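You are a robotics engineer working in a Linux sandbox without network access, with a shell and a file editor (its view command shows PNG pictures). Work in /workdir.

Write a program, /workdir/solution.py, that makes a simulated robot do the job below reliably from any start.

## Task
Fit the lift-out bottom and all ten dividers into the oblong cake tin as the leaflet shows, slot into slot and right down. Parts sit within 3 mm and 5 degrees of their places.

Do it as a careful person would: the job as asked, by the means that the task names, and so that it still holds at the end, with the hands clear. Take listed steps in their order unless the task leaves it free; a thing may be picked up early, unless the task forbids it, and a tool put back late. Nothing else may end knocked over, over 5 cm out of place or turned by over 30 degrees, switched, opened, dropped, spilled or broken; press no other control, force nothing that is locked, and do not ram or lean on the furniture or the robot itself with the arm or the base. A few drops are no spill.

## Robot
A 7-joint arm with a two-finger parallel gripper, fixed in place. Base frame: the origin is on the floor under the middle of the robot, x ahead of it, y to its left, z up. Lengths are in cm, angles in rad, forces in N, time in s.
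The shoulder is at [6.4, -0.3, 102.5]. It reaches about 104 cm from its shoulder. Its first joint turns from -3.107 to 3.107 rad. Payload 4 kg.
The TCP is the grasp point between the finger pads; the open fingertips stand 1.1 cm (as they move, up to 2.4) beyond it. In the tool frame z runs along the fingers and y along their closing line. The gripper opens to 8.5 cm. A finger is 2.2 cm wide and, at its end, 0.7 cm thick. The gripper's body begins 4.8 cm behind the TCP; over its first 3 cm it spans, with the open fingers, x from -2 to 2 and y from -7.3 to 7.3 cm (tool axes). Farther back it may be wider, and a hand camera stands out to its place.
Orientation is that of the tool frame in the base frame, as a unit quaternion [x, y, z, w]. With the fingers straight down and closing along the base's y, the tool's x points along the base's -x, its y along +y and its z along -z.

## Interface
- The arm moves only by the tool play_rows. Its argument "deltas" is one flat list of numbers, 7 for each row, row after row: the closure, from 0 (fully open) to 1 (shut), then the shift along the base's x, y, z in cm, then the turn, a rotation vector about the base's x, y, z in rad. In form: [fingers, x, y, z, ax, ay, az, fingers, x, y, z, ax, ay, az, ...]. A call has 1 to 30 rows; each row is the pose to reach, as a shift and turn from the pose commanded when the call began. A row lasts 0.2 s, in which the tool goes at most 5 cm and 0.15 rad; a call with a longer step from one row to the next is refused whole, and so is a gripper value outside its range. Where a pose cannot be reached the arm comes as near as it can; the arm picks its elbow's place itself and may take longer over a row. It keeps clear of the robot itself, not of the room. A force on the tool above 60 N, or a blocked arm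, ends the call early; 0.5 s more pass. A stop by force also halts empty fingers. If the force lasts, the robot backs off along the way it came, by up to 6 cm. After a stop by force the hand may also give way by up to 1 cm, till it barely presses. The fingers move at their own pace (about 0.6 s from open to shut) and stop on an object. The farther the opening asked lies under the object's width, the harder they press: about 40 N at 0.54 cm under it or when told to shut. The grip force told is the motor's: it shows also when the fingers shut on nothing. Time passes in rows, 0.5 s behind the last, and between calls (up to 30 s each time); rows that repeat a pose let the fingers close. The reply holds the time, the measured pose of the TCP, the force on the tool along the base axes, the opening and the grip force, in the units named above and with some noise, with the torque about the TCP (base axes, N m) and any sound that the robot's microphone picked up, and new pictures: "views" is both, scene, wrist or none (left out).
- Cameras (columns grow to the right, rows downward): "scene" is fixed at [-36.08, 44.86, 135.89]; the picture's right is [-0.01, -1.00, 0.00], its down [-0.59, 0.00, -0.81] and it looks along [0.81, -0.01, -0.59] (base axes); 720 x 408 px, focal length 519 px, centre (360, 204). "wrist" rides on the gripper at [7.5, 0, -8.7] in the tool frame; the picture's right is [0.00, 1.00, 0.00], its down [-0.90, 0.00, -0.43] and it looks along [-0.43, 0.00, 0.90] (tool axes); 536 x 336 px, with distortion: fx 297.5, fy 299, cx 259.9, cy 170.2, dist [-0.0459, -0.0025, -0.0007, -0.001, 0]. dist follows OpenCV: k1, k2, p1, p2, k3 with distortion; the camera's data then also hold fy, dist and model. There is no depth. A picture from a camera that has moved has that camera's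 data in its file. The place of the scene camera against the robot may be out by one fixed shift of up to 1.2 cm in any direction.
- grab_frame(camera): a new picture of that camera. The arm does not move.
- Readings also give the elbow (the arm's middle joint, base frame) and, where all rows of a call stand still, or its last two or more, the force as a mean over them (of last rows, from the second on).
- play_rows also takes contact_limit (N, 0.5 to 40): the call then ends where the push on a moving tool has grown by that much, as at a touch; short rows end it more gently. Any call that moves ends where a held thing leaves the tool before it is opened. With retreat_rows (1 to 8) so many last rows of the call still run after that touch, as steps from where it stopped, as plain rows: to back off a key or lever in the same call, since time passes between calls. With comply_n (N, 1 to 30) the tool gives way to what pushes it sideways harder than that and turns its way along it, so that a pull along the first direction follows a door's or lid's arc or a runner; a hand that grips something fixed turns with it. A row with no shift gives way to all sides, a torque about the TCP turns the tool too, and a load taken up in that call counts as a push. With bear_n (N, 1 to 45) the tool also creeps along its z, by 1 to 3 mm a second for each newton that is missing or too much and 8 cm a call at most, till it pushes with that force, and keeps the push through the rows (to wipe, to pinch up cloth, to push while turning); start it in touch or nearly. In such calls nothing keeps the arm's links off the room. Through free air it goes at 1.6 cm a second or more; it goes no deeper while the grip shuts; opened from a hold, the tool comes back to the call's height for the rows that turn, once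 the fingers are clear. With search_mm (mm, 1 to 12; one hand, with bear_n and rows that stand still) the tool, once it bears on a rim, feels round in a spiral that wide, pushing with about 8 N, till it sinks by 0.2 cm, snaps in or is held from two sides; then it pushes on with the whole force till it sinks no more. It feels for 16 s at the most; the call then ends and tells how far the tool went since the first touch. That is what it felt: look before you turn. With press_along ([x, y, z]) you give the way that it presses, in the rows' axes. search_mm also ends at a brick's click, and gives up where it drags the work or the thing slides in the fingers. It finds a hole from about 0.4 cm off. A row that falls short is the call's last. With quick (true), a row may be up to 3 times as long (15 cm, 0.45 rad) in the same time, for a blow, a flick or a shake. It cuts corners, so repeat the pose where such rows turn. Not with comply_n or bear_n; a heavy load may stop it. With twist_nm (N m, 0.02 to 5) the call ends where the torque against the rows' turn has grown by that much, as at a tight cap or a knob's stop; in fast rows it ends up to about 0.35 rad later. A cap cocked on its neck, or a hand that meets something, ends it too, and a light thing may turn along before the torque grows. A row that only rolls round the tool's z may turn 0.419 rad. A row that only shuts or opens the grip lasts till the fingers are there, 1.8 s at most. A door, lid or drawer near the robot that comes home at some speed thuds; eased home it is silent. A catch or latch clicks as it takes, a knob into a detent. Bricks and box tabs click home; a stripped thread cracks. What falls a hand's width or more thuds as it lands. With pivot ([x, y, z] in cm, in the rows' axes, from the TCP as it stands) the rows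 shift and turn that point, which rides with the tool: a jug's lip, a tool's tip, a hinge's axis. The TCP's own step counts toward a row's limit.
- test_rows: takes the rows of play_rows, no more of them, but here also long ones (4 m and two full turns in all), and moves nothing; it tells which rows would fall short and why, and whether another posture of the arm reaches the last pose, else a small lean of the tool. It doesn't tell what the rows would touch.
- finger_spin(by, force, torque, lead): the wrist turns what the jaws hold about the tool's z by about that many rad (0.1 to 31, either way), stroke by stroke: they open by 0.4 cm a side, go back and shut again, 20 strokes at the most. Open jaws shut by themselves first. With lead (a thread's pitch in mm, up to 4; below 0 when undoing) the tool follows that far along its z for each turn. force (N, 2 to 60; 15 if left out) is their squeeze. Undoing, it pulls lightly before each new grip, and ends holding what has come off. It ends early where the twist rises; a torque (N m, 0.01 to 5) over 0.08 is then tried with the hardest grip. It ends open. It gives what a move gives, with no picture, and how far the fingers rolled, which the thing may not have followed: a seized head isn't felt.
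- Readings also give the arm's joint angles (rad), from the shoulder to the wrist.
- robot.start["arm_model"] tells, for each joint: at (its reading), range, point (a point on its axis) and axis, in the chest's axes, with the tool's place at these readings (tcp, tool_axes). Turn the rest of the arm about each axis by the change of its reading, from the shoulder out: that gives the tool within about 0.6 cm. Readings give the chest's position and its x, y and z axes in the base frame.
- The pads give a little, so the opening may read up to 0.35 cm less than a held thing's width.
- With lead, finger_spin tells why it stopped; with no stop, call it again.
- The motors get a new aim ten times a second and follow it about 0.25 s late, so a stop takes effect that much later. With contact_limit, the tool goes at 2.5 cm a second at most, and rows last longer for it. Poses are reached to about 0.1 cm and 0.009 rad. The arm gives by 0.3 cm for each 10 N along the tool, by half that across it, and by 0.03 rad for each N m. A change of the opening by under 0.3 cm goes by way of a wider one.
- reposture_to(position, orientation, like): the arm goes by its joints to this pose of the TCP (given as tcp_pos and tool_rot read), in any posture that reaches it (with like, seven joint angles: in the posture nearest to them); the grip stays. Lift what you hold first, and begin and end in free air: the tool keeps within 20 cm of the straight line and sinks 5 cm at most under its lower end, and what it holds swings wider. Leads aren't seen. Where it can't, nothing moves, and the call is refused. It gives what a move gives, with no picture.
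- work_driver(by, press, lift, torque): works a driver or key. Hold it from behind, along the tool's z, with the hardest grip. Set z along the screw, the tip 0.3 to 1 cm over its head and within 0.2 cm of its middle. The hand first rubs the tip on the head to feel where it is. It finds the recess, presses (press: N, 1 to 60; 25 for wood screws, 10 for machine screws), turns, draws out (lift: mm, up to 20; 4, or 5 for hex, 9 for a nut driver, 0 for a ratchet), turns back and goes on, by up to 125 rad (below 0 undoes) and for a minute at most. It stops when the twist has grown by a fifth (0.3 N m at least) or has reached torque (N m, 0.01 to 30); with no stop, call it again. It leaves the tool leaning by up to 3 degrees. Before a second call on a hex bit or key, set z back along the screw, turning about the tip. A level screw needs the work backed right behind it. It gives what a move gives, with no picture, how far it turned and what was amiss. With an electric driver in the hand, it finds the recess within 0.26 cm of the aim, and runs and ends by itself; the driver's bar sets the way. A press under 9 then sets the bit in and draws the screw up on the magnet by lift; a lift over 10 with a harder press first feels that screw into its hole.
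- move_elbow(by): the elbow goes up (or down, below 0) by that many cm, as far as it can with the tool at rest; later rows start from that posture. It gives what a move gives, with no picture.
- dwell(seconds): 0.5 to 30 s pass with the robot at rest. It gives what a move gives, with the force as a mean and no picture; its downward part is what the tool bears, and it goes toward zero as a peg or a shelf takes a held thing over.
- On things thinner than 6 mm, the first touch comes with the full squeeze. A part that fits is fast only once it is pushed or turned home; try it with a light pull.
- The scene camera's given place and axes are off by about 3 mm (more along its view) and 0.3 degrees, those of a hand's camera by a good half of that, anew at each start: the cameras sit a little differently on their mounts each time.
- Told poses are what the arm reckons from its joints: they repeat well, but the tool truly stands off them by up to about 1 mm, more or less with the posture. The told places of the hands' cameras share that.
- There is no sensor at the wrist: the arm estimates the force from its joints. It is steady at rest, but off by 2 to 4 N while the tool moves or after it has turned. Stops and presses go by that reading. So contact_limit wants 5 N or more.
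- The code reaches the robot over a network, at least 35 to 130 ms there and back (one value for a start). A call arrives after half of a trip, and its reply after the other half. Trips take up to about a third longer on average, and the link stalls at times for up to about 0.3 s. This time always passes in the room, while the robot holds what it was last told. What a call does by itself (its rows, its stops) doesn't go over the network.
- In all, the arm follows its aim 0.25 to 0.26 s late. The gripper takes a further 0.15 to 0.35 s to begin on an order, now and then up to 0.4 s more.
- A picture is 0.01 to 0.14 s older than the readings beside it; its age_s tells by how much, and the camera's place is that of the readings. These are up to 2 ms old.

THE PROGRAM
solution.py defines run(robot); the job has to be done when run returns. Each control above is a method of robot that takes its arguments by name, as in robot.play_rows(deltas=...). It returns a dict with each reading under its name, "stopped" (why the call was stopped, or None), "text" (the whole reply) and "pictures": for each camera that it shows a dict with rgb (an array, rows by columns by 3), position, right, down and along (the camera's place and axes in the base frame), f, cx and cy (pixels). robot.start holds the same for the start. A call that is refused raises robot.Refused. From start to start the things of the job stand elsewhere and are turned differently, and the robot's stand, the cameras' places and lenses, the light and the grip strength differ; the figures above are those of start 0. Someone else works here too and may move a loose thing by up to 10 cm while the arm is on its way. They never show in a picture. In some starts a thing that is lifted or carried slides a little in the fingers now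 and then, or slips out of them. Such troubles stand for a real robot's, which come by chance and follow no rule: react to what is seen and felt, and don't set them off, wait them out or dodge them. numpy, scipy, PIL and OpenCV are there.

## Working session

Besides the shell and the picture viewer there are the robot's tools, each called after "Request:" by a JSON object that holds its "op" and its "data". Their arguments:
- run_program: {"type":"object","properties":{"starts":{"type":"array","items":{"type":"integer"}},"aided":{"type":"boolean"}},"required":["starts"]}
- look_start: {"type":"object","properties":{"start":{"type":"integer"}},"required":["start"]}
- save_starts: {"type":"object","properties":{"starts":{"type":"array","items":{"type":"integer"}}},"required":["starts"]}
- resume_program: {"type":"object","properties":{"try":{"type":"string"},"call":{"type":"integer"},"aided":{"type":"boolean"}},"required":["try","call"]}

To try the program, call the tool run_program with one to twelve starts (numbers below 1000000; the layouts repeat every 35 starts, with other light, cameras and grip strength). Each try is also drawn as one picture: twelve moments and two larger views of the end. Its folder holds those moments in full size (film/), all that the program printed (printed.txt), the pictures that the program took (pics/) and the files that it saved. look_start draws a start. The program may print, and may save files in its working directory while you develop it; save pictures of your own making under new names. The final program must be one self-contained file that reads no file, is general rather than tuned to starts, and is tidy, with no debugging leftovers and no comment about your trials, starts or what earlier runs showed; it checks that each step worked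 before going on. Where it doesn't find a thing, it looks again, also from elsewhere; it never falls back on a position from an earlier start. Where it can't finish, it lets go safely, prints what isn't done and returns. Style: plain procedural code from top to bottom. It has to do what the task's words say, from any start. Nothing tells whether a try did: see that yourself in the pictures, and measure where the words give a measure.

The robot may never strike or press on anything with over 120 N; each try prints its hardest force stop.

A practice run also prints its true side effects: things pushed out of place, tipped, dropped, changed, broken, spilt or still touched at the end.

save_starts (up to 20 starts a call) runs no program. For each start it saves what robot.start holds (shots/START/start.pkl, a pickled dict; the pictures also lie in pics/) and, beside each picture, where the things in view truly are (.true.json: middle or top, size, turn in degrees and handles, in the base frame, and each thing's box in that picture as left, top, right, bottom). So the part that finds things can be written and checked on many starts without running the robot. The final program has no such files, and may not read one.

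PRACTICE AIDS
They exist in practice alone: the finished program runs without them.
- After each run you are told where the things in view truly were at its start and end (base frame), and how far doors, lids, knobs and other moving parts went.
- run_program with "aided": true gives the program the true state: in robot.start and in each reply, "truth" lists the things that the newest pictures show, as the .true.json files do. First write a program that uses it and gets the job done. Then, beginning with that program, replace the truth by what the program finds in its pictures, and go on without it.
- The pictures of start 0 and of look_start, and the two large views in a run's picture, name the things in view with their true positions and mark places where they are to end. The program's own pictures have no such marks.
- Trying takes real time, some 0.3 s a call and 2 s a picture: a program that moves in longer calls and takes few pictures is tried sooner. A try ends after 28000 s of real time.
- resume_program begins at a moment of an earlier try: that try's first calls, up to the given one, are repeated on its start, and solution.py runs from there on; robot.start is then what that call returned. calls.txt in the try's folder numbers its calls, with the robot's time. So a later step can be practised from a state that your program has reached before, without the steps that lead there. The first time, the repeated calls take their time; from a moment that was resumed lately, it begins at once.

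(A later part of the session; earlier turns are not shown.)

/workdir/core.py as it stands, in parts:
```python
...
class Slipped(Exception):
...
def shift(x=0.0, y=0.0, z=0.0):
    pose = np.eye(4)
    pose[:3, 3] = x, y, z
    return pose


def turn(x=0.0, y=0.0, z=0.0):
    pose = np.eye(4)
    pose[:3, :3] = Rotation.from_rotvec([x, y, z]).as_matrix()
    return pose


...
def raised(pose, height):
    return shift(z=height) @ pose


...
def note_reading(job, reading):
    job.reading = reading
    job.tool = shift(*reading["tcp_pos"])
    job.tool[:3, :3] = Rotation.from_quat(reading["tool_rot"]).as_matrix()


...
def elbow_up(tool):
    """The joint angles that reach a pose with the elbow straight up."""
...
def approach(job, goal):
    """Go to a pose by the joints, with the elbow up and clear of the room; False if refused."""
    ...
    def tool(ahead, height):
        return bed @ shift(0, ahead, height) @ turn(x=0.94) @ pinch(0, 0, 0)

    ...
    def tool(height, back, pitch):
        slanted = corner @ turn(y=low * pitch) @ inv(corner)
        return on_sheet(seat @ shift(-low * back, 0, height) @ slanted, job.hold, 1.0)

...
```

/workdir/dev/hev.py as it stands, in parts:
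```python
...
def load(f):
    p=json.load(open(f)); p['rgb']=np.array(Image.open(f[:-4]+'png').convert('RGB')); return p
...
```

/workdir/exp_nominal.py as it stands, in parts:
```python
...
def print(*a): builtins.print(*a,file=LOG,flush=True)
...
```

```bash
cd /workdir && for s in 21 24; do echo == $s; grep -n "reposture" -B1 -A1 runs/048_start$s/calls.txt | tail -9;  grep -n "APPROACH False" -B16 -A8 runs/048_start$s/log.txt | cut -c1-200; done; sed -n 1,48p dev/harness.py; python3 - <<'EOF'
import pickle,glob
s=pickle.load(open(sorted(glob.glob('shots/*/start.pkl'))[0],'rb'))
print(s['arm_model'])
EOF
```

```text
== 21
364-364 760.7 s play_rows
--
369-369 772.2 s play_rows
370:370 779.8 s reposture_to
371-371 782.7 s play_rows
--
440-440 909.5 s grab_frame
441:441 916.0 s reposture_to
442-442 917.9 s play_rows
514-    . 432 895.6 [24.24  1.70 78.03] e [0.01 0.02 1.27] [0 4 0] F [0 1 2] op 4.0 stopped in row 17: the force on the tool changed b
515-    . 433 897.6 [24.32  1.63 78.03] e [ 0.08 -0.06  0.00] [0 0 0] F [0 1 2] op 5.04 
516-    . 434 898.8 [24.33  1.67 80.93] e [0.04 0.01 0.02] [0 0 0] F [ 1  3 -1] op 5.04 
517-    . 435 901.8 [24.25  1.60 80.92] e [-0.06 -0.06 -0.00] [0 1 2] F [2 1 0] op 8.51 
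518-    . 436 905.5 [ 28.58 -13.52  97.10] e [ 0.05 -0.00  0.06] [0 4 1] F [ 1  2 -3] op 8.51 
519-    . 437 907.5 [28.48 -4.49 96.98] e [-0.05  0.03 -0.06] [0 4 1] F [ 1  1 -1] op 8.51 
520-    . 438 909.3 [28.13  1.48 93.82] e [ 0.00  0.00 -0.02] [-1  2  1] F [ 1  0 -2] op 8.51 
521-   FALLEN [23.49  1.60] 0 [0.4, 1.0, 1.0, 0.48] true [(array([23.46,  1.67, 75.70]), 1, 90)] call 440
522-  APPROACH True [ 17.73 -34.05 139.31] [-0.04  0.00 -0.04  0.00 -0.00  0.01  0.02] None
523-    . 442 917.9 [23.51 -1.47 80.14] e [-0.02  0.04 -0.02] [1 0 2] F [2 1 1] op 3.36 
524-    . 443 920.3 [23.53 -1.51 77.85] e [-0.00  0.00  0.00] [1 0 2] F [-1  0  0] op 3.36 
525-    . 444 922.0 [23.54 -0.02 77.81] e [ 0.01  0.04 -0.04] [ 2 -2  1] F [ 1 -1 -1] op 3.36 
526-    . 445 923.8 [23.53  0.82 78.82] e [0.01 0.03 0.01] [ 2 -2  1] F [ 0 -1  0] op 3.36 
527-    . 446 926.4 [23.53  0.82 78.80] e [ 0.01  0.03 -0.01] [ 2 -2  1] F [0 0 0] op 0.19 
528-    . 447 929.8 [23.60 -1.55 91.18] e [ 0.07 -0.04  0.02] [-4  7 -1] F [-1  1 -1] op 0.19 
529-REFUSED reposture_to it found no way there; nothing moved
530:  APPROACH False [ 17.88 -34.45 139.40] [-0.37 -0.16 -0.07  1.06  1.02 -1.92 -0.81] None
531-   SCOOP True
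532-    . 449 934.1 [23.51 -8.97 88.25] e [-0.02  0.05  0.01] [ 4 -5  3] F [-1  2  0] op 0.19 
533-    . 450 935.9 [23.55 -9.01 83.24] e [0.01 0.01 0.00] [-3 -8  3] F [0 2 0] op 0.19 
534-    . 451 938.8 [23.46 -9.00 79.36] e [-0.07  0.03  0.12] [-1 -3 -6] F [-1 -1  3] op 0.19 
535-    . 452 941.4 [23.46 -9.01 79.35] e [-0.07  0.01  0.11] [-3 -3 -6] F [ 0 -1  0] op 1.2 
536-    . 453 942.6 [23.51 -9.08 82.00] e [ 0.01 -0.07 -0.11] [-4  6 -2] F [0 0 0] op 1.2 
537-  PUTBACK call 453
538-    . 454 944.2 [23.56 -7.84 88.75] e [ 0.03 -0.81 -3.39] [0 4 3] F [-2  2 -2] op 8.51 
== 24
222-222 468.6 s play_rows
--
227-227 480.3 s play_rows
228:228 485.1 s reposture_to
229-229 486.9 s play_rows
--
393-393 835.6 s grab_frame
394:394 842.2 s reposture_to
395-395 844.2 s play_rows
462-    . 385 821.1 [20.70  1.58 83.49] e [-0.03 -0.06 -0.11] [4 0 4] F [ 0 -1  1] op 3.96 
463-    . 386 825.5 [20.76  1.70 76.59] e [ 0.04  0.06 -0.01] [ 1  1 -2] F [-1  0 -2] op 3.96 
464-    . 387 827.5 [20.76  1.70 76.59] e [ 0.04  0.06 -0.01] [ 1  1 -2] F [-1  1 -2] op 4.97 
465-    . 388 828.9 [20.76  1.63 79.69] e [ 0.01 -0.05  0.02] [ 1  0 -4] F [ 0  1 -3] op 4.97 
466-    . 389 831.5 [ 28.45 -13.52  97.12] e [-0.05  0.02  0.04] [ 1 -2  0] F [ 0  0 -2] op 8.53 
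467-    . 390 833.5 [28.50 -4.54 97.02] e [ 0.03  0.00 -0.06] [ 1 -2  0] F [ 0  0 -2] op 8.53 
468-    . 391 835.3 [28.45  1.48 93.89] e [-0.02  0.03  0.01] [ 1 -2  0] F [-2 -1 -1] op 8.53 
469-   FALLEN [23.59  1.69] 0 [0.4, 1.0, 1.0, 0.48] true [(array([23.76,  1.75, 75.70]), 0, 90)] call 393
470-  APPROACH True [ 15.22 -35.24 138.61] [-0.05 -0.00 -0.07 -0.00 -0.00  0.04  0.01] None
471-    . 395 844.2 [23.44 -1.51 80.16] e [-0.03  0.03 -0.04] [ 2 -2  0] F [ 0 -1 -2] op 3.46 
472-    . 396 846.7 [23.45 -1.54 77.92] e [-0.02  0.01  0.03] [ 2 -2  0] F [-1  0  0] op 3.46 
473-    . 397 848.5 [23.40 -0.13 77.93] e [-0.07 -0.04  0.04] [ 2 -2  0] F [-2  1 -2] op 3.46 
474-    . 398 850.3 [23.48  0.74 78.89] e [ 0.01 -0.02  0.04] [ 2 -2  0] F [2 1 1] op 3.46 
475-    . 399 852.7 [23.49  0.74 78.88] e [ 0.02 -0.02  0.03] [-3  6  0] F [2 1 1] op 0.22 
476-    . 400 856.1 [23.45 -1.58 91.13] e [-0.02 -0.04 -0.07] [ 1 -4 -1] F [1 1 1] op 0.22 
477-REFUSED reposture_to it found no way there; nothing moved
478:  APPROACH False [ 15.36 -35.24 138.49] [-0.39 -0.18 -0.07  1.07  1.20 -1.98 -0.99] None
479-   SCOOP True
480-    . 402 860.0 [23.46 -9.05 88.34] e [-0.02  0.01  0.06] [ 2  5 -2] F [1 1 2] op 0.22 
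481-    . 403 861.8 [23.48 -9.10 83.28] e [-0.01 -0.05  0.00] [ 4  0 -2] F [2 1 2] op 0.22 
482-    . 404 864.8 [23.49 -9.03 79.39] e [0.00 0.02 0.11] [-3  3  0] F [-1  0  2] op 0.22 
483-    . 405 866.6 [23.50 -9.04 79.30] e [0.01 0.02 0.02] [-4  5 -2] F [-2  0  0] op 1.19 
484-    . 406 867.8 [23.49 -9.06 82.06] e [-0.00 -0.01 -0.03] [-1  0 -1] F [-1  0  0] op 1.19 
485-  PUTBACK call 406
486-    . 407 869.6 [23.47 -7.38 91.04] e [-0.01 -0.33 -1.14] [4 0 6] F [-1  0  0] op 8.5 


# ======== dev harness ========
import time as _time, pickle as _pickle, builtins as _b
np.set_printoptions(suppress=True,precision=2,linewidth=220,floatmode='fixed')
_LOG=open('log.txt','w'); _J={}
_B=turn(z=-np.pi/4)[:3,:3]
def _log(*a): _b.print(*a,file=_LOG,flush=True)
def _bf(p): return (np.array(p)-_J['o'])@_B
def _truth(cam='scene'):
    if not _J['aided']: return []
    return _J['robot'].grab_frame(camera=cam).get('truth',[])
def _near(key,want,things):
    c=[(_bf(t['centre'])-want,t) for t in things if key in t['name'] and 'board' not in t['name']]
    if not c: return None
    d,t=min(c,key=lambda x:norm(x[0])); return d,round((t['yaw']+45+45)%90-45,1),t['tilt']
class _Rob:
    def __init__(s,r): s.r=r; s.n=0; s.start=r.start; s.Refused=r.Refused
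    def __getattr__(s,k):
        f=getattr(s.r,k)
        def g(**kw):
            s.n+=1
            try: return f(**kw)
            except s.Refused as x: _log('REFUSED',k,str(x)[:200]); raise
        return g
def _wrap(name,after=None,before=None):
    f=globals()[name]
    def g(*a,**k):
        if before: before(*a,**k)
        r=f(*a,**k)
        if after: after(r,*a,**k)
        return r
    globals()[name]=g
_move=move
def move(job,goal,fingers,**k):
    _J['job']=job
    try: _move(job,goal,fingers,**k)
    except Slipped:
        _log('SLIP call',job.robot.n,'t',job.reading['t'],'since grip %.1f'%(job.reading['t']-_J.get('tg',0)),'tcp',_bf(job.tool[:3,3]),job.reading['stopped'])
        if _J['aided']:
            job.robot.dwell(seconds=1.5)
            _log('   AFTER',[(t['name'][:2],_bf(t['centre']),t['yaw'],t['tilt']) for t in _truth() if ('divider' in t['name'] or 'bottom' in t['name']) and 'board' not in t['name'] and (t['tilt']>0 or t['centre'][2] not in(76.2,76.7,77.4))])
        raise
    e=between(goal,job.tool); r=job.reading; _J.setdefault('el',[]).append(_bf(r['elbow']))
    _log('    .',job.robot.n,r['t'],_bf(job.tool[:3,3]),'e',e[:3]@_B,np.round(e[3:]@_B*1000).astype(int),'F',np.round(np.array(r['wrist_force'])@_B).astype(int),'op',r['opening'],(r['stopped'] or '')[:50])
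_search=search
def search(*a):
    r=_search(*a); _J['score']=r[1]; return r
{'at': [0.98157, 0.24487, -0.02391, 1.66243, 0.00593, 1.23395, 2.13454], 'range': [[-3.05433, 3.05433], [-2.19911, 2.19911], [-3.05433, 3.05433], [0.03491, 2.53073], [-3.05433, 3.05433], [-2.04204, 2.04204], [-3.05433, 3.05433]], 'point': [[6.0, 0.0, -12.84], [6.45, -0.3, 0.0], [9.81, 3.59, 20.41], [12.11, 8.17, 40.82], [22.09, 25.14, 33.95], [27.42, 33.6, 30.45], [27.4, 33.62, 13.7]], 'axis': [[0.0, 0.0, 1.0], [-0.8314, 0.5557, 0.0], [-0.1348, -0.2016, -0.9702], [-0.8441, 0.5362, 0.0058], [-0.5046, -0.7978, 0.3302], [-0.8451, 0.5346, 0.0002], [0.0, -0.0004, 1.0]], 'slides': [False, False, False, False, False, False, False], 'tcp': [27.4, 33.62, -0.5], 'tool_axes': [[-1.0, 0.0003, 0.0], [0.0003, 1.0, 0.0004], [0.0, 0.0004, -1.0]]}
```

```bash
cd /workdir && cat > dev/e7.py <<'EOF'

def run(robot):
    job = SimpleNamespace(robot=robot, mount=np.eye(4), hold=None)
    note_reading(job, robot.start); job.aim = job.tool
    np.set_printoptions(suppress=True, precision=2)
    print(job.reading['joint angles'], job.tool)
    B = turn(z=-np.pi/4)
    # upright look pose relative to the present one, in board axes
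    p = job.tool[:3,3] + B[:3,:3] @ np.array([4.6, 3.0, 2.64])
    up = shift(*p) @ B @ turn(x=np.pi)
    for name, g in (('same', up), ('up3', raised(up, 3)), ('up6', raised(up, 6)), ('up10', raised(up, 10)), ('up15', raised(up, 15))):
        r = approach(job, g)
        print(name, r, job.reading['joint angles'], np.array(elbow_up(g)))
        if r: break
EOF
cat core.py dev/e7.py > solution.py
```

```text
(no output)
```

Request:
{"op": "resume_program", "data": {"try": "048_start21", "call": 447, "aided": true}}

```text
start 21: the program ran to its end; ended at 928 s after 1 calls; force stops 0; side effects: pressed on rack with the arm or base; picture: runs/049_start21/film.png
truly, at the start (base frame, cm): lift-out bottom middle [28.6, 30.1, 77.1], turned -45.0 degrees; long divider middle [16.8, 56.1, 76.2], turned 45.0 degrees; long divider middle [19.7, 53.1, 76.2], turned 45.0 degrees; long divider middle [22.7, 50.1, 76.2], turned 45.0 degrees; short divider middle [44.9, 8.8, 76.2], turned -45.0 degrees; short divider middle [48.1, 12.0, 76.2], turned -45.0 degrees; short divider middle [51.3, 15.2, 76.2], turned -45.0 degrees; short divider middle [54.4, 18.4, 76.2], turned -45.0 degrees; short divider middle [57.6, 21.6, 76.2], turned -45.0 degrees; short divider middle [60.8, 24.7, 76.2], turned -45.0 degrees; short divider middle [64.0, 27.9, 76.2], turned -45.0 degrees; green t-shirt middle [3.3, 65.5, 76.0], its own corners (two of the hem, then the upper outer ends) [[1.6, 70.1, 73.6], [2.8, 64.0, 76.1], [3.3, 78.1, 73.6], [-4.7, 61.7, 73.5]], the middle of its top edge [15.8, 66.7, 73.7], 20% lying open; oblong cake tin middle [41.6, 43.0, 76.4], turned -45.0 degrees; divider board middle [37.8, 35.0, 74.3], turned -45.0 degrees; wash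 tray middle [12.2, 74.4, 75.5], turned -45.0 degrees
truly, at the end (base frame, cm): lift-out bottom middle [41.6, 43.0, 77.4], turned -45.0 degrees; long divider middle [41.5, 43.0, 76.7], turned 135.0 degrees; long divider middle [44.3, 45.8, 76.7], turned 135.0 degrees; long divider middle [38.8, 40.3, 76.7], turned -45.0 degrees; short divider middle [34.1, 50.5, 76.7], turned 45.0 degrees; short divider middle [36.6, 48.0, 76.7], turned 45.0 degrees; short divider middle [39.1, 45.5, 76.7], turned 45.0 degrees; short divider middle [41.6, 43.0, 76.7], turned 45.0 degrees; short divider middle [44.0, 40.6, 76.7], turned 45.0 degrees; short divider middle [46.6, 38.1, 76.7], turned 45.0 degrees; short divider middle [48.8, 16.9, 75.4], turned 134.0 degrees; folded maroon t-shirt middle [71.2, 4.4, 76.1], turned -44.0 degrees; folded grey t-shirt middle [71.5, 5.3, 74.0], turned -46.0 degrees; divider board middle [37.8, 35.0, 74.3], turned -45.0 degrees; oblong cake tin middle [41.5, 43.0, 76.4], turned -45.0 degrees; leaflet middle [65.6, 58.6, 86.3], turned -43.0 degrees
[-0.054, 0.503, -0.056, 2.334, 0.993, -0.724, -1.871] [[ 0.7  -0.42  0.57 53.4 ]
 [-0.71 -0.42  0.57 17.31]
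 [-0.   -0.81 -0.59 91.14]
 [ 0.    0.    0.    1.  ]]
same True [0.3, 0.658, 0.01, 1.271, -0.005, 1.213, -1.08] [ 0.3   0.66  0.    1.27  0.    1.21 -1.08]
```

```bash
cd /workdir && tail -8 runs/049_start21/calls.txt; sed -n 436,452p runs/048_start21/calls.txt; cat runs/049_start21/printed.txt; ls runs/049_start21 runs/049_start21/film
```

```text
441 908.6 s reposture_to
442 910.6 s play_rows
443 913.0 s play_rows
444 914.7 s play_rows
445 916.5 s play_rows
446 918.7 s play_rows
447 922.1 s play_rows
448 928.4 s reposture_to
436 905.5 s play_rows
437 907.5 s play_rows
438 909.3 s play_rows
439 909.5 s grab_frame
440 909.5 s grab_frame
441 916.0 s reposture_to
442 917.9 s play_rows
443 920.3 s play_rows
444 922.0 s play_rows
445 923.8 s play_rows
446 926.4 s play_rows
447 929.8 s play_rows
448 934.1 s play_rows
449 935.9 s play_rows
450 938.8 s play_rows
451 941.4 s play_rows
452 942.6 s play_rows
[-0.054, 0.503, -0.056, 2.334, 0.993, -0.724, -1.871] [[ 0.7  -0.42  0.57 53.4 ]
 [-0.71 -0.42  0.57 17.31]
 [-0.   -0.81 -0.59 91.14]
 [ 0.    0.    0.    1.  ]]
same True [0.3, 0.658, 0.01, 1.271, -0.005, 1.213, -1.08] [ 0.3   0.66  0.    1.27  0.    1.21 -1.08]
runs/049_start21:
calls.txt
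film
film.png
printed.txt
solution.py

runs/049_start21/film:
00_0s.png
01_40s.png
02_79s.png
03_107s.png
04_154s.png
05_214s.png
06_302s.png
07_415s.png
08_580s.png
09_682s.png
10_800s.png
11_928s.png
```

View /workdir/runs/049_start21/film.png

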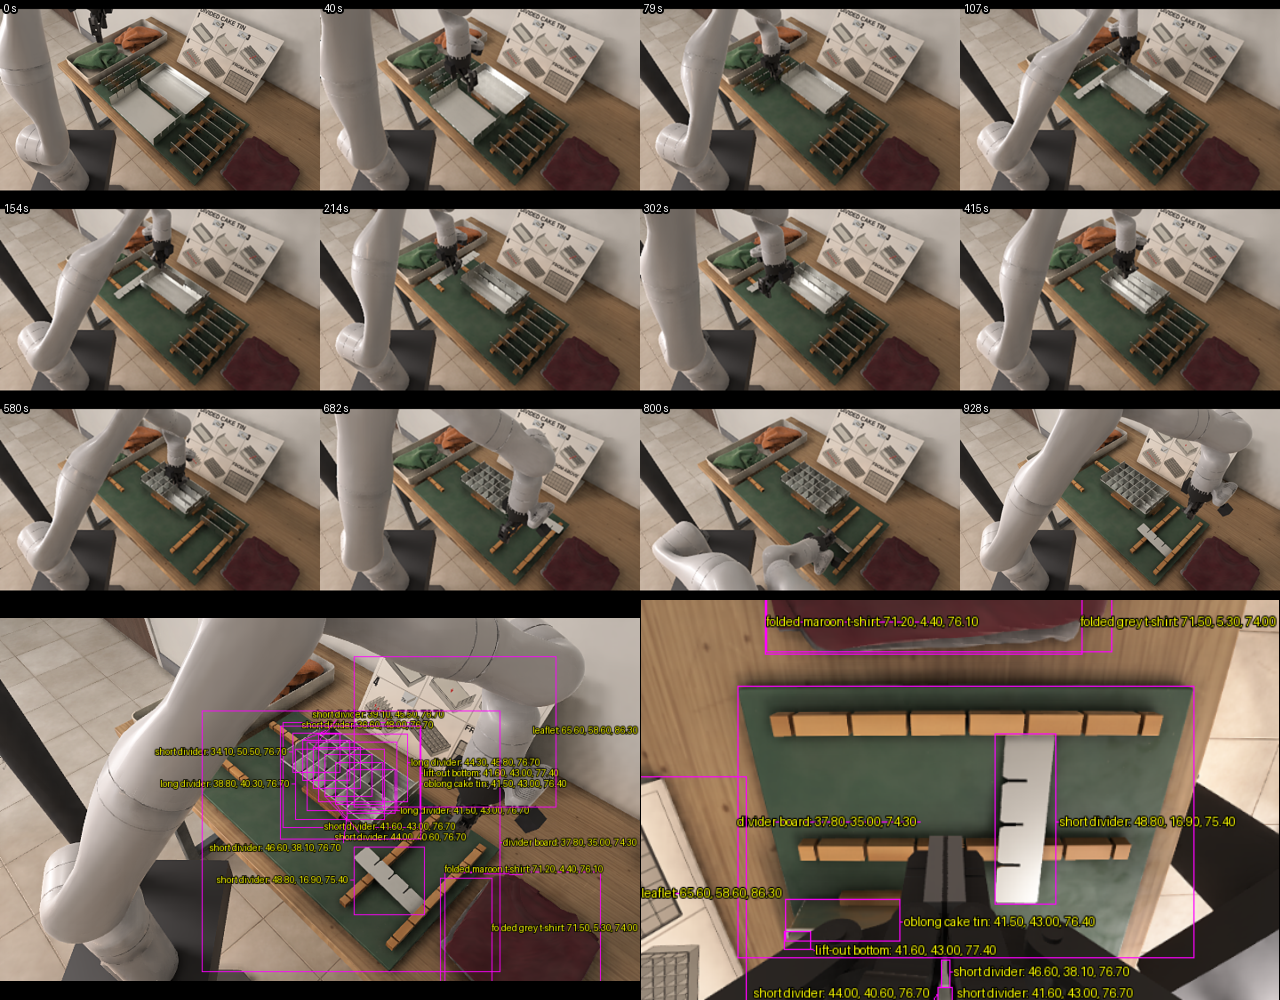

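```bash
cd /workdir && cp core.py dev/core_v6b.py && cp core.py solution.py
```

```text
(no output)
```

Request:
{"op": "run_program", "data": {"starts": [117,118,119,120,121,122,123,124,125,126,127,128]}}

```text
start 117: the program ran to its end; ended at 448 s after 189 calls; force stops 0; side effects: none; picture: runs/050_start117/film.png
truly, at the start (base frame, cm): lift-out bottom middle [39.2, 40.7, 77.1], turned -45.0 degrees; long divider middle [27.4, 66.7, 76.2], turned 45.0 degrees; long divider middle [30.3, 63.7, 76.2], turned 45.0 degrees; long divider middle [33.3, 60.7, 76.2], turned 45.0 degrees; short divider middle [55.5, 19.4, 76.2], turned -45.0 degrees; short divider middle [58.7, 22.6, 76.2], turned -45.0 degrees; short divider middle [61.9, 25.8, 76.2], turned -45.0 degrees; short divider middle [65.1, 29.0, 76.2], turned -45.0 degrees; short divider middle [68.2, 32.2, 76.2], turned -45.0 degrees; short divider middle [71.4, 35.4, 76.2], turned -45.0 degrees; short divider middle [74.6, 38.5, 76.2], turned -45.0 degrees
truly, at the end (base frame, cm): lift-out bottom middle [52.2, 53.6, 77.4], turned -45.0 degrees; long divider middle [49.4, 50.8, 76.7], turned 135.0 degrees; long divider middle [52.1, 53.6, 76.7], turned 135.0 degrees; long divider middle [54.9, 56.3, 76.7], turned 135.0 degrees; short divider middle [44.7, 61.0, 76.7], turned 44.0 degrees; short divider middle [47.2, 58.5, 76.7], turned 44.0 degrees; short divider middle [49.7, 56.0, 76.7], turned 44.0 degrees; short divider middle [52.2, 53.6, 76.7], turned 44.0 degrees; short divider middle [54.6, 51.1, 76.7], turned 44.0 degrees; short divider middle [57.1, 48.6, 76.7], turned 45.0 degrees; short divider middle [59.6, 46.1, 76.7], turned 45.0 degrees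; oblong cake tin middle [52.2, 53.6, 76.4], turned -45.0 degrees; divider board middle [48.4, 45.6, 74.3], turned -45.0 degrees; leaflet middle [76.6, 65.6, 86.3], turned -42.0 degrees
The bottom and all ten dividers are in the tin.

start 118: the program ran to its end; ended at 447 s after 195 calls; force stops 0; side effects: none; picture: runs/050_start118/film.png
truly, at the start (base frame, cm): lift-out bottom middle [42.8, 37.1, 77.1], turned -45.0 degrees; long divider middle [30.9, 63.1, 76.2], turned 45.0 degrees; long divider middle [33.9, 60.2, 76.2], turned 45.0 degrees; long divider middle [36.8, 57.2, 76.2], turned 45.0 degrees; short divider middle [59.0, 15.9, 76.2], turned -45.0 degrees; short divider middle [62.2, 19.1, 76.2], turned -45.0 degrees; short divider middle [65.4, 22.3, 76.2], turned -45.0 degrees; short divider middle [68.6, 25.5, 76.2], turned -45.0 degrees; short divider middle [71.8, 28.6, 76.2], turned -45.0 degrees; short divider middle [75.0, 31.8, 76.2], turned -45.0 degrees; short divider middle [78.1, 35.0, 76.2], turned -45.0 degrees
truly, at the end (base frame, cm): lift-out bottom middle [55.8, 50.0, 77.4], turned -45.0 degrees; long divider middle [53.0, 47.2, 76.7], turned 135.0 degrees; long divider middle [55.7, 50.0, 76.7], turned 135.0 degrees; long divider middle [58.5, 52.7, 76.7], turned 135.0 degrees; short divider middle [48.3, 57.5, 76.7], turned 45.0 degrees; short divider middle [50.9, 55.0, 76.7], turned 45.0 degrees; short divider middle [53.3, 52.5, 76.7], turned 45.0 degrees; short divider middle [55.8, 50.0, 76.7], turned 45.0 degrees; short divider middle [58.2, 47.5, 76.7], turned 45.0 degrees; short divider middle [60.7, 45.0, 76.7], turned 45.0 degrees; short divider middle [63.1, 42.6, 76.7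], turned 45.0 degrees; oblong cake tin middle [55.7, 50.1, 76.4], turned -45.0 degrees; divider board middle [52.0, 42.1, 74.3], turned -45.0 degrees; leaflet middle [70.5, 69.5, 86.3], turned -42.0 degrees
The bottom and all ten dividers are in the tin.

start 119: the program ran to its end; ended at 450 s after 192 calls; force stops 0; side effects: none; picture: runs/050_start119/film.png
truly, at the start (base frame, cm): lift-out bottom middle [39.2, 40.7, 77.1], turned -45.0 degrees; long divider middle [27.4, 66.7, 76.2], turned 45.0 degrees; long divider middle [30.3, 63.7, 76.2], turned 45.0 degrees; long divider middle [33.3, 60.7, 76.2], turned 45.0 degrees; short divider middle [55.5, 19.4, 76.2], turned -45.0 degrees; short divider middle [58.7, 22.6, 76.2], turned -45.0 degrees; short divider middle [61.9, 25.8, 76.2], turned -45.0 degrees; short divider middle [65.1, 29.0, 76.2], turned -45.0 degrees; short divider middle [68.2, 32.2, 76.2], turned -45.0 degrees; short divider middle [71.4, 35.4, 76.2], turned -45.0 degrees; short divider middle [74.6, 38.5, 76.2], turned -45.0 degrees
truly, at the end (base frame, cm): lift-out bottom middle [52.4, 53.6, 77.4], turned -45.0 degrees; long divider middle [49.5, 50.9, 76.7], turned 135.0 degrees; long divider middle [52.3, 53.6, 76.7], turned 135.0 degrees; long divider middle [55.0, 56.4, 76.7], turned 135.0 degrees; short divider middle [44.9, 61.1, 76.7], turned 45.0 degrees; short divider middle [47.4, 58.6, 76.7], turned 45.0 degrees; short divider middle [49.8, 56.1, 76.7], turned 45.0 degrees; short divider middle [52.3, 53.6, 76.7], turned 45.0 degrees; short divider middle [54.8, 51.2, 76.7], turned 45.0 degrees; short divider middle [57.3, 48.7, 76.7], turned 45.0 degrees; short divider middle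 [59.7, 46.2, 76.7], turned 45.0 degrees; oblong cake tin middle [52.2, 53.6, 76.4], turned -45.0 degrees; divider board middle [48.4, 45.6, 74.3], turned -45.0 degrees; leaflet middle [76.5, 64.2, 86.3], turned -51.0 degrees
The bottom and all ten dividers are in the tin.

start 120: the program ran to its end; ended at 484 s after 209 calls; force stops 0; side effects: none; picture: runs/050_start120/film.png
truly, at the start (base frame, cm): lift-out bottom middle [35.7, 30.1, 77.1], turned -45.0 degrees; long divider middle [23.8, 56.1, 76.2], turned 45.0 degrees; long divider middle [26.8, 53.1, 76.2], turned 45.0 degrees; long divider middle [29.8, 50.1, 76.2], turned 45.0 degrees; short divider middle [52.0, 8.8, 76.2], turned -45.0 degrees; short divider middle [55.2, 12.0, 76.2], turned -45.0 degrees; short divider middle [58.3, 15.2, 76.2], turned -45.0 degrees; short divider middle [61.5, 18.4, 76.2], turned -45.0 degrees; short divider middle [64.7, 21.6, 76.2], turned -45.0 degrees; short divider middle [67.9, 24.7, 76.2], turned -45.0 degrees; short divider middle [71.1, 27.9, 76.2], turned -45.0 degrees; divider board middle [44.9, 35.0, 74.3], turned -45.0 degrees; oblong cake tin middle [48.6, 43.0, 76.4], turned -45.0 degrees; green t-shirt middle [10.3, 65.5, 76.0], its own corners (two of the hem, then the upper outer ends) [[8.6, 70.1, 73.6], [9.8, 64.0, 76.1], [10.4, 78.1, 73.6], [2.3, 61.7, 73.5]], the middle of its top edge [22.9, 66.7, 73.7], 20% lying open
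truly, at the end (base frame, cm): lift-out bottom middle [48.7, 43.0, 77.4], turned -45.0 degrees; long divider middle [45.9, 40.3, 76.7], turned 135.0 degrees; long divider middle [48.6, 43.1, 76.7], turned 135.0 degrees; long divider middle [51.4, 45.8, 76.7], turned 135.0 degrees; short divider middle [41.2, 50.5, 76.7], turned 45.0 degrees; short divider middle [43.7, 48.0, 76.7], turned 45.0 degrees; short divider middle [46.2, 45.6, 76.7], turned 45.0 degrees; short divider middle [48.7, 43.1, 76.7], turned 45.0 degrees; short divider middle [51.1, 40.6, 76.7], turned 45.0 degrees; short divider middle [53.6, 38.2, 76.7], turned 45.0 degrees; short divider middle [56.1, 35.7, 76.7], turned 45.0 degrees; oblong cake tin middle [48.6, 43.0, 76.4], turned -45.0 degrees; divider board middle [44.9, 35.0, 74.3], turned -45.0 degrees; leaflet middle [65.7, 61.4, 86.3], turned -37.0 degrees
A part has slipped out of the fingers.
The bottom and all ten dividers are in the tin.

start 121: the program ran to its end; ended at 473 s after 212 calls; force stops 0; side effects: none; picture: runs/050_start121/film.png
truly, at the start (base frame, cm): lift-out bottom middle [39.2, 40.7, 77.1], turned -45.0 degrees; long divider middle [27.4, 66.7, 76.2], turned 45.0 degrees; long divider middle [30.3, 63.7, 76.2], turned 45.0 degrees; long divider middle [33.3, 60.7, 76.2], turned 45.0 degrees; short divider middle [55.5, 19.4, 76.2], turned -45.0 degrees; short divider middle [58.7, 22.6, 76.2], turned -45.0 degrees; short divider middle [61.9, 25.8, 76.2], turned -45.0 degrees; short divider middle [65.1, 29.0, 76.2], turned -45.0 degrees; short divider middle [68.2, 32.2, 76.2], turned -45.0 degrees; short divider middle [71.4, 35.4, 76.2], turned -45.0 degrees; short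 divider middle [74.6, 38.5, 76.2], turned -45.0 degrees; divider board middle [48.4, 45.6, 74.3], turned -45.0 degrees
truly, at the end (base frame, cm): lift-out bottom middle [52.2, 53.4, 77.4], turned -45.0 degrees; long divider middle [49.4, 50.6, 76.7], turned 135.0 degrees; long divider middle [52.2, 53.4, 76.7], turned 135.0 degrees; long divider middle [54.9, 56.1, 76.7], turned 135.0 degrees; short divider middle [44.8, 60.8, 76.7], turned 45.0 degrees; short divider middle [47.2, 58.3, 76.7], turned 45.0 degrees; short divider middle [49.7, 55.8, 76.7], turned 45.0 degrees; short divider middle [52.2, 53.4, 76.7], turned 45.0 degrees; short divider middle [54.7, 50.9, 76.7], turned 45.0 degrees; short divider middle [57.2, 48.4, 76.7], turned 45.0 degrees; short divider middle [59.7, 46.0, 76.7], turned 45.0 degrees; oblong cake tin middle [52.2, 53.5, 76.4], turned -45.0 degrees; divider board middle [48.4, 45.6, 74.3], turned -45.0 degrees; leaflet middle [68.9, 74.6, 86.3], turned -46.0 degrees
A part has slipped out of the fingers.
A part has slipped out of the fingers.
The bottom and all ten dividers are in the tin.

start 122: the program ran to its end; ended at 446 s after 192 calls; force stops 0; side effects: none; picture: runs/050_start122/film.png
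truly, at the start (base frame, cm): lift-out bottom middle [42.8, 30.1, 77.1], turned -45.0 degrees; long divider middle [30.9, 56.1, 76.2], turned 45.0 degrees; long divider middle [33.9, 53.1, 76.2], turned 45.0 degrees; long divider middle [36.8, 50.1, 76.2], turned 45.0 degrees; short divider middle [59.0, 8.8, 76.2], turned -45.0 degrees; short divider middle [62.2, 12.0, 76.2], turned -45.0 degrees; short divider middle [65.4, 15.2, 76.2], turned -45.0 degrees; short divider middle [68.6, 18.4, 76.2], turned -45.0 degrees; short divider middle [71.8, 21.6, 76.2], turned -45.0 degrees; short divider middle [75.0, 24.7, 76.2], turned -45.0 degrees; short divider middle [78.1, 27.9, 76.2], turned -45.0 degrees; folded maroon t-shirt middle [85.4, 4.4, 76.1], turned -44.0 degrees; folded grey t-shirt middle [85.7, 5.3, 74.0], turned -46.0 degrees
truly, at the end (base frame, cm): lift-out bottom middle [55.8, 43.0, 77.4], turned -45.0 degrees; long divider middle [52.9, 40.3, 76.7], turned 135.0 degrees; long divider middle [55.7, 43.1, 76.7], turned 135.0 degrees; long divider middle [58.5, 45.8, 76.7], turned 135.0 degrees; short divider middle [48.2, 50.5, 76.7], turned 45.0 degrees; short divider middle [50.7, 48.0, 76.7], turned 45.0 degrees; short divider middle [53.2, 45.6, 76.7], turned 45.0 degrees; short divider middle [55.7, 43.1, 76.7], turned 45.0 degrees; short divider middle [58.2, 40.6, 76.7], turned 45.0 degrees; short divider middle [60.7, 38.1, 76.7], turned 45.0 degrees; short divider middle [63.2, 35.7, 76.7], turned 45.0 degrees; oblong cake tin middle [55.6, 43.0, 76.4], turned -45.0 degrees; divider board middle [52.0, 35.0, 74.3], turned -45.0 degrees; leaflet middle [72.4, 60.4, 86.3], turned -36.0 degrees
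The bottom and all ten dividers are in the tin.

start 123: the program ran to its end; ended at 480 s after 207 calls; force stops 0; side effects: none; picture: runs/050_start123/film.png
truly, at the start (base frame, cm): lift-out bottom middle [32.2, 33.6, 77.1], turned -45.0 degrees; long divider middle [20.3, 59.6, 76.2], turned 45.0 degrees; long divider middle [23.3, 56.6, 76.2], turned 45.0 degrees; long divider middle [26.2, 53.7, 76.2], turned 45.0 degrees; short divider middle [48.4, 12.4, 76.2], turned -45.0 degrees; short divider middle [51.6, 15.6, 76.2], turned -45.0 degrees; short divider middle [54.8, 18.7, 76.2], turned -45.0 degrees; short divider middle [58.0, 21.9, 76.2], turned -45.0 degrees; short divider middle [61.2, 25.1, 76.2], turned -45.0 degrees; short divider middle [64.3, 28.3, 76.2], turned -45.0 degrees; short divider middle [67.5, 31.5, 76.2], turned -45.0 degrees; divider board middle [41.4, 38.5, 74.3], turned -45.0 degrees; oblong cake tin middle [45.1, 46.5, 76.4], turned -45.0 degrees; leaflet middle [69.8, 54.1, 86.3], turned -42.0 degrees; folded maroon t-shirt middle [74.8, 7.9, 76.1], turned -44.0 degrees
truly, at the end (base frame, cm): lift-out bottom middle [45.2, 46.6, 77.4], turned -45.0 degrees; long divider middle [42.4, 44.0, 76.7], turned 135.0 degrees; long divider middle [45.1, 46.8, 76.7], turned 135.0 degrees; long divider middle [47.9, 49.5, 76.7], turned 135.0 degrees; short divider middle [37.7, 54.1, 76.7], turned 45.0 degrees; short divider middle [40.1, 51.7, 76.7], turned 45.0 degrees; short divider middle [42.7, 49.2, 76.7], turned 45.0 degrees; short divider middle [45.1, 46.8, 76.7], turned 46.0 degrees; short divider middle [47.6, 44.3, 76.7], turned 45.0 degrees; short divider middle [50.1, 41.9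, 76.7], turned 45.0 degrees; short divider middle [52.6, 39.4, 76.7], turned 46.0 degrees; oblong cake tin middle [45.1, 46.6, 76.4], turned -45.0 degrees; divider board middle [41.4, 38.5, 74.3], turned -45.0 degrees; leaflet middle [69.8, 54.1, 86.3], turned -42.0 degrees
A short divider stopped 3.6 cm over its seat and is lifted out again.
A short divider stopped 3.3 cm over its seat and is lifted out again.
The bottom and all ten dividers are in the tin.

start 124: the program ran to its end; ended at 491 s after 217 calls; force stops 0; side effects: none; picture: runs/050_start124/film.png
truly, at the start (base frame, cm): lift-out bottom middle [42.8, 37.1, 77.1], turned -45.0 degrees; long divider middle [30.9, 63.1, 76.2], turned 45.0 degrees; long divider middle [33.9, 60.2, 76.2], turned 45.0 degrees; long divider middle [36.8, 57.2, 76.2], turned 45.0 degrees; short divider middle [59.0, 15.9, 76.2], turned -45.0 degrees; short divider middle [62.2, 19.1, 76.2], turned -45.0 degrees; short divider middle [65.4, 22.3, 76.2], turned -45.0 degrees; short divider middle [68.6, 25.5, 76.2], turned -45.0 degrees; short divider middle [71.8, 28.6, 76.2], turned -45.0 degrees; short divider middle [75.0, 31.8, 76.2], turned -45.0 degrees; short divider middle [78.1, 35.0, 76.2], turned -45.0 degrees; divider board middle [52.0, 42.1, 74.3], turned -45.0 degrees; oblong cake tin middle [55.7, 50.1, 76.4], turned -45.0 degrees; green t-shirt middle [17.4, 72.5, 76.0], its own corners (two of the hem, then the upper outer ends) [[15.7, 77.2, 73.6], [16.9, 71.1, 76.1], [17.5, 85.1, 73.6], [9.4, 68.8, 73.5]], the middle of its top edge [30.0, 73.8, 73.7], 20% lying open
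truly, at the end (base frame, cm): lift-out bottom middle [55.9, 50.0, 77.4], turned -45.0 degrees; long divider middle [53.1, 47.2, 76.7], turned 135.0 degrees; long divider middle [55.9, 49.9, 76.7], turned 135.0 degrees; long divider middle [58.6, 52.7, 76.7], turned 135.0 degrees; short divider middle [48.4, 57.3, 76.7], turned 45.0 degrees; short divider middle [50.9, 54.8, 76.7], turned 46.0 degrees; short divider middle [53.4, 52.4, 76.7], turned 46.0 degrees; short divider middle [55.9, 50.0, 76.7], turned 45.0 degrees; short divider middle [58.4, 47.5, 76.7], turned 46.0 degrees; short divider middle [60.9, 45.0, 76.7], turned 46.0 degrees; short divider middle [63.4, 42.6, 76.7], turned 45.0 degrees; oblong cake tin middle [55.8, 50.1, 76.4], turned -45.0 degrees; divider board middle [52.0, 42.1, 74.3], turned -45.0 degrees; leaflet middle [69.3, 73.3, 86.3], turned -46.0 degrees
A short divider stopped 1.8 cm over its seat and is lifted out again.
A short divider stopped 3.6 cm over its seat and is lifted out again.
The bottom and all ten dividers are in the tin.

start 125: the program ran to its end; ended at 605 s after 263 calls; force stops 0; side effects: none; picture: runs/050_start125/film.png
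truly, at the start (base frame, cm): lift-out bottom middle [35.7, 37.1, 77.1], turned -45.0 degrees; long divider middle [23.8, 63.1, 76.2], turned 45.0 degrees; long divider middle [26.8, 60.2, 76.2], turned 45.0 degrees; long divider middle [29.8, 57.2, 76.2], turned 45.0 degrees; short divider middle [52.0, 15.9, 76.2], turned -45.0 degrees; short divider middle [55.2, 19.1, 76.2], turned -45.0 degrees; short divider middle [58.3, 22.3, 76.2], turned -45.0 degrees; short divider middle [61.5, 25.5, 76.2], turned -45.0 degrees; short divider middle [64.7, 28.6, 76.2], turned -45.0 degrees; short divider middle [67.9, 31.8, 76.2], turned -45.0 degrees; short divider middle [71.1, 35.0, 76.2], turned -45.0 degrees; divider board middle [44.9, 42.1, 74.3], turned -45.0 degrees; oblong cake tin middle [48.6, 50.1, 76.4], turned -45.0 degrees
truly, at the end (base frame, cm): lift-out bottom middle [48.7, 50.2, 77.4], turned -45.0 degrees; long divider middle [46.0, 47.5, 76.7], turned 135.0 degrees; long divider middle [48.7, 50.2, 76.7], turned 135.0 degrees; long divider middle [51.5, 53.0, 76.7], turned 135.0 degrees; short divider middle [41.3, 57.6, 76.7], turned 45.0 degrees; short divider middle [43.7, 55.2, 76.7], turned 45.0 degrees; short divider middle [46.2, 52.8, 76.7], turned 45.0 degrees; short divider middle [48.7, 50.3, 76.7], turned 45.0 degrees; short divider middle [51.2, 47.8, 76.7], turned 45.0 degrees; short divider middle [53.7, 45.3, 76.7], turned 45.0 degrees; short divider middle [56.1, 42.9, 76.7], turned 45.0 degrees; oblong cake tin middle [48.7, 50.2, 76.4], turned -45.0 degrees; divider board middle [44.9, 42.1, 74.3], turned -45.0 degrees; leaflet middle [62.5, 70.1, 86.3], turned -37.0 degrees
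A short divider stopped 3.8 cm over its seat and is lifted out again.
A short divider stopped 3.6 cm over its seat and is lifted out again.
A short divider stopped 3.7 cm over its seat and is lifted out again.
A short divider stopped 3.8 cm over its seat and is lifted out again.
A short divider stopped 3.6 cm over its seat and is lifted out again.
A short divider stopped 3.7 cm over its seat and is lifted out again.
The bottom and all ten dividers are in the tin.

start 126: the program ran to its end; ended at 451 s after 192 calls; force stops 0; side effects: none; picture: runs/050_start126/film.png
truly, at the start (base frame, cm): lift-out bottom middle [28.6, 30.1, 77.1], turned -45.0 degrees; long divider middle [16.8, 56.1, 76.2], turned 45.0 degrees; long divider middle [19.7, 53.1, 76.2], turned 45.0 degrees; long divider middle [22.7, 50.1, 76.2], turned 45.0 degrees; short divider middle [44.9, 8.8, 76.2], turned -45.0 degrees; short divider middle [48.1, 12.0, 76.2], turned -45.0 degrees; short divider middle [51.3, 15.2, 76.2], turned -45.0 degrees; short divider middle [54.4, 18.4, 76.2], turned -45.0 degrees; short divider middle [57.6, 21.6, 76.2], turned -45.0 degrees; short divider middle [60.8, 24.7, 76.2], turned -45.0 degrees; short divider middle [64.0, 27.9, 76.2], turned -45.0 degrees; divider board middle [37.8, 35.0, 74.3], turned -45.0 degrees; oblong cake tin middle [41.6, 43.0, 76.4], turned -45.0 degrees
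truly, at the end (base frame, cm): lift-out bottom middle [41.6, 42.9, 77.4], turned -45.0 degrees; long divider middle [38.8, 40.1, 76.7], turned 136.0 degrees; long divider middle [41.6, 42.9, 76.7], turned 136.0 degrees; long divider middle [44.3, 45.6, 76.7], turned 136.0 degrees; short divider middle [34.1, 50.2, 76.7], turned 45.0 degrees; short divider middle [36.6, 47.7, 76.7], turned 45.0 degrees; short divider middle [39.1, 45.3, 76.7], turned 45.0 degrees; short divider middle [41.6, 42.8, 76.7], turned 46.0 degrees; short divider middle [44.1, 40.4, 76.7], turned 45.0 degrees; short divider middle [46.6, 38.0, 76.7], turned 46.0 degrees; short divider middle [49.1, 35.5, 76.7], turned 46.0 degrees; oblong cake tin middle [41.5, 42.9, 76.4], turned -45.0 degrees; divider board middle [37.8, 35.0, 74.3], turned -45.0 degrees; leaflet middle [65.6, 58.6, 86.3], turned -43.0 degrees
The bottom and all ten dividers are in the tin.

start 127: the program ran to its end; ended at 458 s after 199 calls; force stops 0; side effects: none; picture: runs/050_start127/film.png
truly, at the start (base frame, cm): lift-out bottom middle [28.6, 37.1, 77.1], turned -45.0 degrees; long divider middle [16.8, 63.1, 76.2], turned 45.0 degrees; long divider middle [19.7, 60.2, 76.2], turned 45.0 degrees; long divider middle [22.7, 57.2, 76.2], turned 45.0 degrees; short divider middle [44.9, 15.9, 76.2], turned -45.0 degrees; short divider middle [48.1, 19.1, 76.2], turned -45.0 degrees; short divider middle [51.3, 22.3, 76.2], turned -45.0 degrees; short divider middle [54.4, 25.5, 76.2], turned -45.0 degrees; short divider middle [57.6, 28.6, 76.2], turned -45.0 degrees; short divider middle [60.8, 31.8, 76.2], turned -45.0 degrees; short divider middle [64.0, 35.0, 76.2],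 turned -45.0 degrees; divider board middle [37.8, 42.1, 74.3], turned -45.0 degrees; green t-shirt middle [3.3, 72.5, 76.0], its own corners (two of the hem, then the upper outer ends) [[1.6, 77.2, 73.6], [2.8, 71.1, 76.1], [3.3, 85.1, 73.6], [-4.7, 68.8, 73.5]], the middle of its top edge [15.8, 73.8, 73.7], 20% lying open; oblong cake tin middle [41.6, 50.1, 76.4], turned -45.0 degrees
truly, at the end (base frame, cm): lift-out bottom middle [41.6, 49.8, 77.4], turned -45.0 degrees; long divider middle [38.8, 47.0, 76.7], turned 135.0 degrees; long divider middle [41.6, 49.8, 76.7], turned 135.0 degrees; long divider middle [44.4, 52.5, 76.7], turned 135.0 degrees; short divider middle [34.2, 57.2, 76.7], turned 45.0 degrees; short divider middle [36.7, 54.7, 76.7], turned 45.0 degrees; short divider middle [39.1, 52.2, 76.7], turned 45.0 degrees; short divider middle [41.6, 49.7, 76.7], turned 45.0 degrees; short divider middle [44.1, 47.3, 76.7], turned 45.0 degrees; short divider middle [46.6, 44.8, 76.7], turned 45.0 degrees; short divider middle [49.1, 42.3, 76.7], turned 45.0 degrees; oblong cake tin middle [41.6, 49.9, 76.4], turned -45.0 degrees; divider board middle [37.8, 42.1, 74.3], turned -45.0 degrees; leaflet middle [58.8, 67.8, 86.3], turned -55.0 degrees
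The bottom and all ten dividers are in the tin.

start 128: the program ran to its end; ended at 35 s after 10 calls; force stops 0; side effects: stock pile tipped; stock pile on the floor; stock pile on the floor; wash tray was pushed out of place; stock pile was pushed out of place; pie tin was pushed out of place; picture: runs/050_start128/film.png
truly, at the start (base frame, cm): lift-out bottom middle [35.7, 44.2, 77.1], turned -45.0 degrees; long divider middle [23.8, 70.2, 76.2], turned 45.0 degrees; long divider middle [26.8, 67.2, 76.2], turned 45.0 degrees; long divider middle [29.8, 64.3, 76.2], turned 45.0 degrees; short divider middle [52.0, 23.0, 76.2], turned -45.0 degrees; short divider middle [55.2, 26.2, 76.2], turned -45.0 degrees; short divider middle [58.3, 29.3, 76.2], turned -45.0 degrees; short divider middle [61.5, 32.5, 76.2], turned -45.0 degrees; short divider middle [64.7, 35.7, 76.2], turned -45.0 degrees; short divider middle [67.9, 38.9, 76.2], turned -45.0 degrees; short divider middle [71.1, 42.1, 76.2], turned -45.0 degrees; divider board middle [44.9, 49.1, 74.3], turned -45.0 degrees; oblong cake tin middle [48.6, 57.1, 76.4], turned -45.0 degrees
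truly, at the end (base frame, cm): lift-out bottom middle [78.7, 11.2, 77.0], turned -49.0 degrees; long divider middle [70.3, 36.7, 76.2], turned 41.0 degrees; long divider middle [73.1, 33.4, 76.2], turned 41.0 degrees; long divider middle [75.7, 30.3, 76.2], turned 41.0 degrees; short divider middle [94.0, -11.2, 76.0], turned -49.0 degrees; short divider middle [97.1, -8.1, 76.0], turned -49.0 degrees; short divider middle [100.3, -4.8, 76.0], turned -49.0 degrees; short divider middle [104.4, -2.7, 76.0], turned -49.0 degrees; short divider middle [107.7, 0.3, 76.0], turned -49.0 degrees; short divider middle [111.0, 3.5, 76.0], turned -49.0 degrees; short divider middle [114.9, 5.7, 76.0], turned -49.0 degrees; green t-shirt middle [72.4, 45.0, 77.9], its own corners (two of the hem, then the upper outer ends) [[72.9, 49.0, 75.7], [72.9, 43.0, 76.6], [70.7, 55.7, 78.8], [63.4, 43.4, 76.5]], the middle of its top edge [79.6, 48.8, 75.5], 13% lying open; wash tray middle [70.1, 52.9, 79.9], turned -49.0 degrees; orange t-shirt middle [83.3, 58.3, 78.3], its own corners (two of the hem, then the upper outer ends) [[82.4, 56.1, 75.3], [83.8, 58.3, 78.6], [79.9, 48.7, 74.0], [90.4, 63.2, 75.3]], the middle of its top edge [70.1, 59.4, 80.2], 18% lying open; oblong cake tin middle [94.0, 21.9, 76.3], turned -49.0 degrees; leaflet middle [105.5, 41.6, 86.3], turned -43.0 degrees
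Not finished: the arm did not get where it should (None). Still to be fitted: 1 x bottom, 3 x long divider, 7 x short divider.
```

View /workdir/runs/050_start128/film.png

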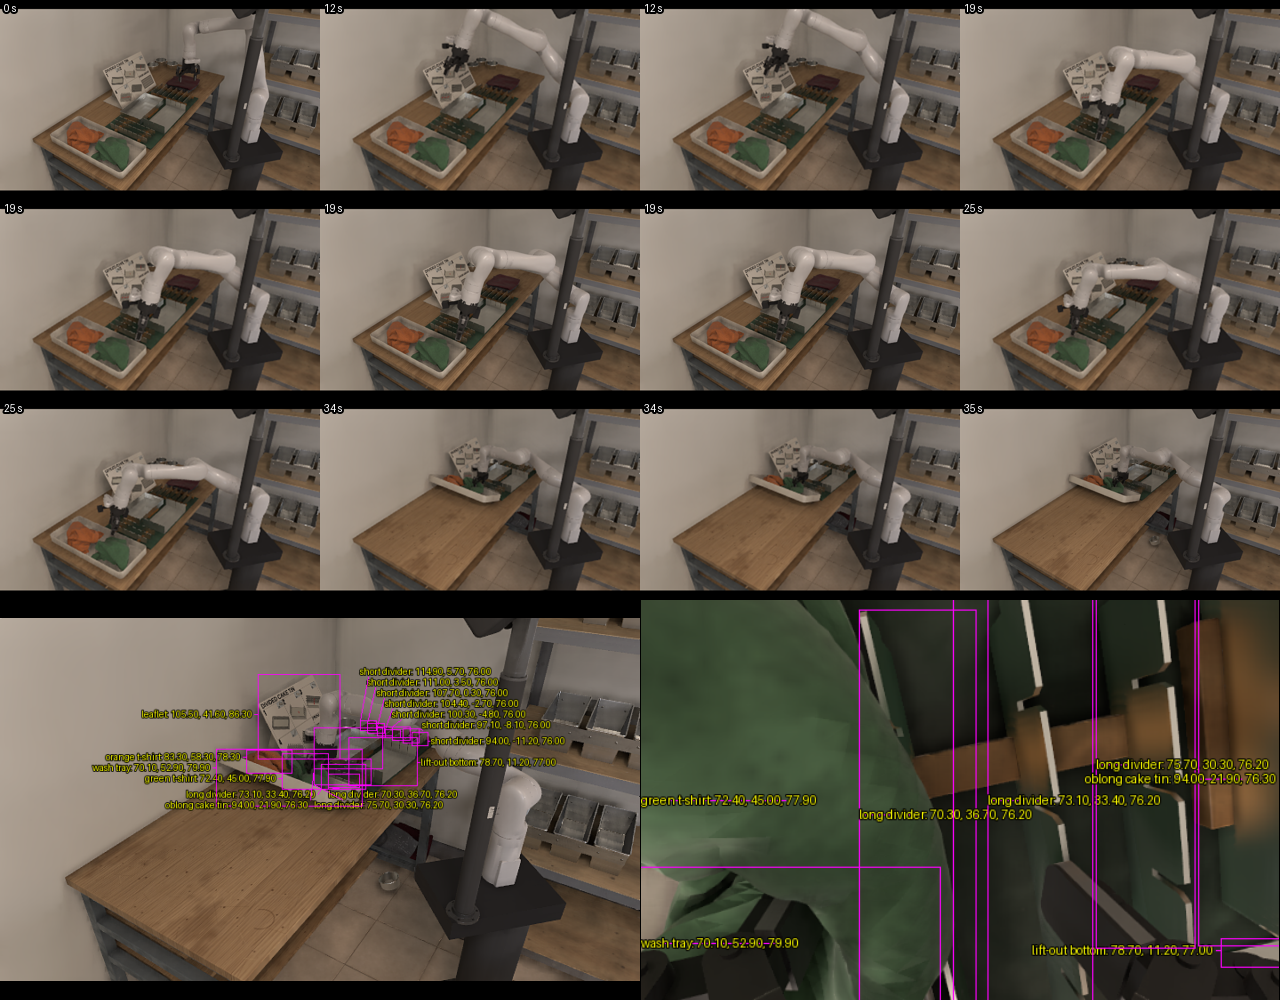

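```bash
cd /workdir && cat runs/050_start128/calls.txt; ls runs/050_start128/*
```

```text
1 12.2 s reposture_to
2 13.6 s play_rows
3 16.1 s play_rows
4 19.0 s play_rows
5 19.1 s grab_frame
6 24.8 s reposture_to
7 26.3 s play_rows
8 29.2 s play_rows
9 34.0 s play_rows
10 35.0 s play_rows
runs/050_start128/calls.txt
runs/050_start128/film.png
runs/050_start128/printed.txt
runs/050_start128/solution.py

runs/050_start128/film:
00_0s.png
01_12s.png
02_12s.png
03_19s.png
04_19s.png
05_19s.png
06_19s.png
07_25s.png
08_25s.png
09_34s.png
10_34s.png
11_35s.png

runs/050_start128/pics:
000_scene.json
000_scene.png
000_wrist.json
000_wrist.png
003_wrist.json
003_wrist.png
004_wrist.json
004_wrist.png
007_scene.json
007_scene.png
010_wrist.json
010_wrist.png
011_wrist.json
011_wrist.png
```

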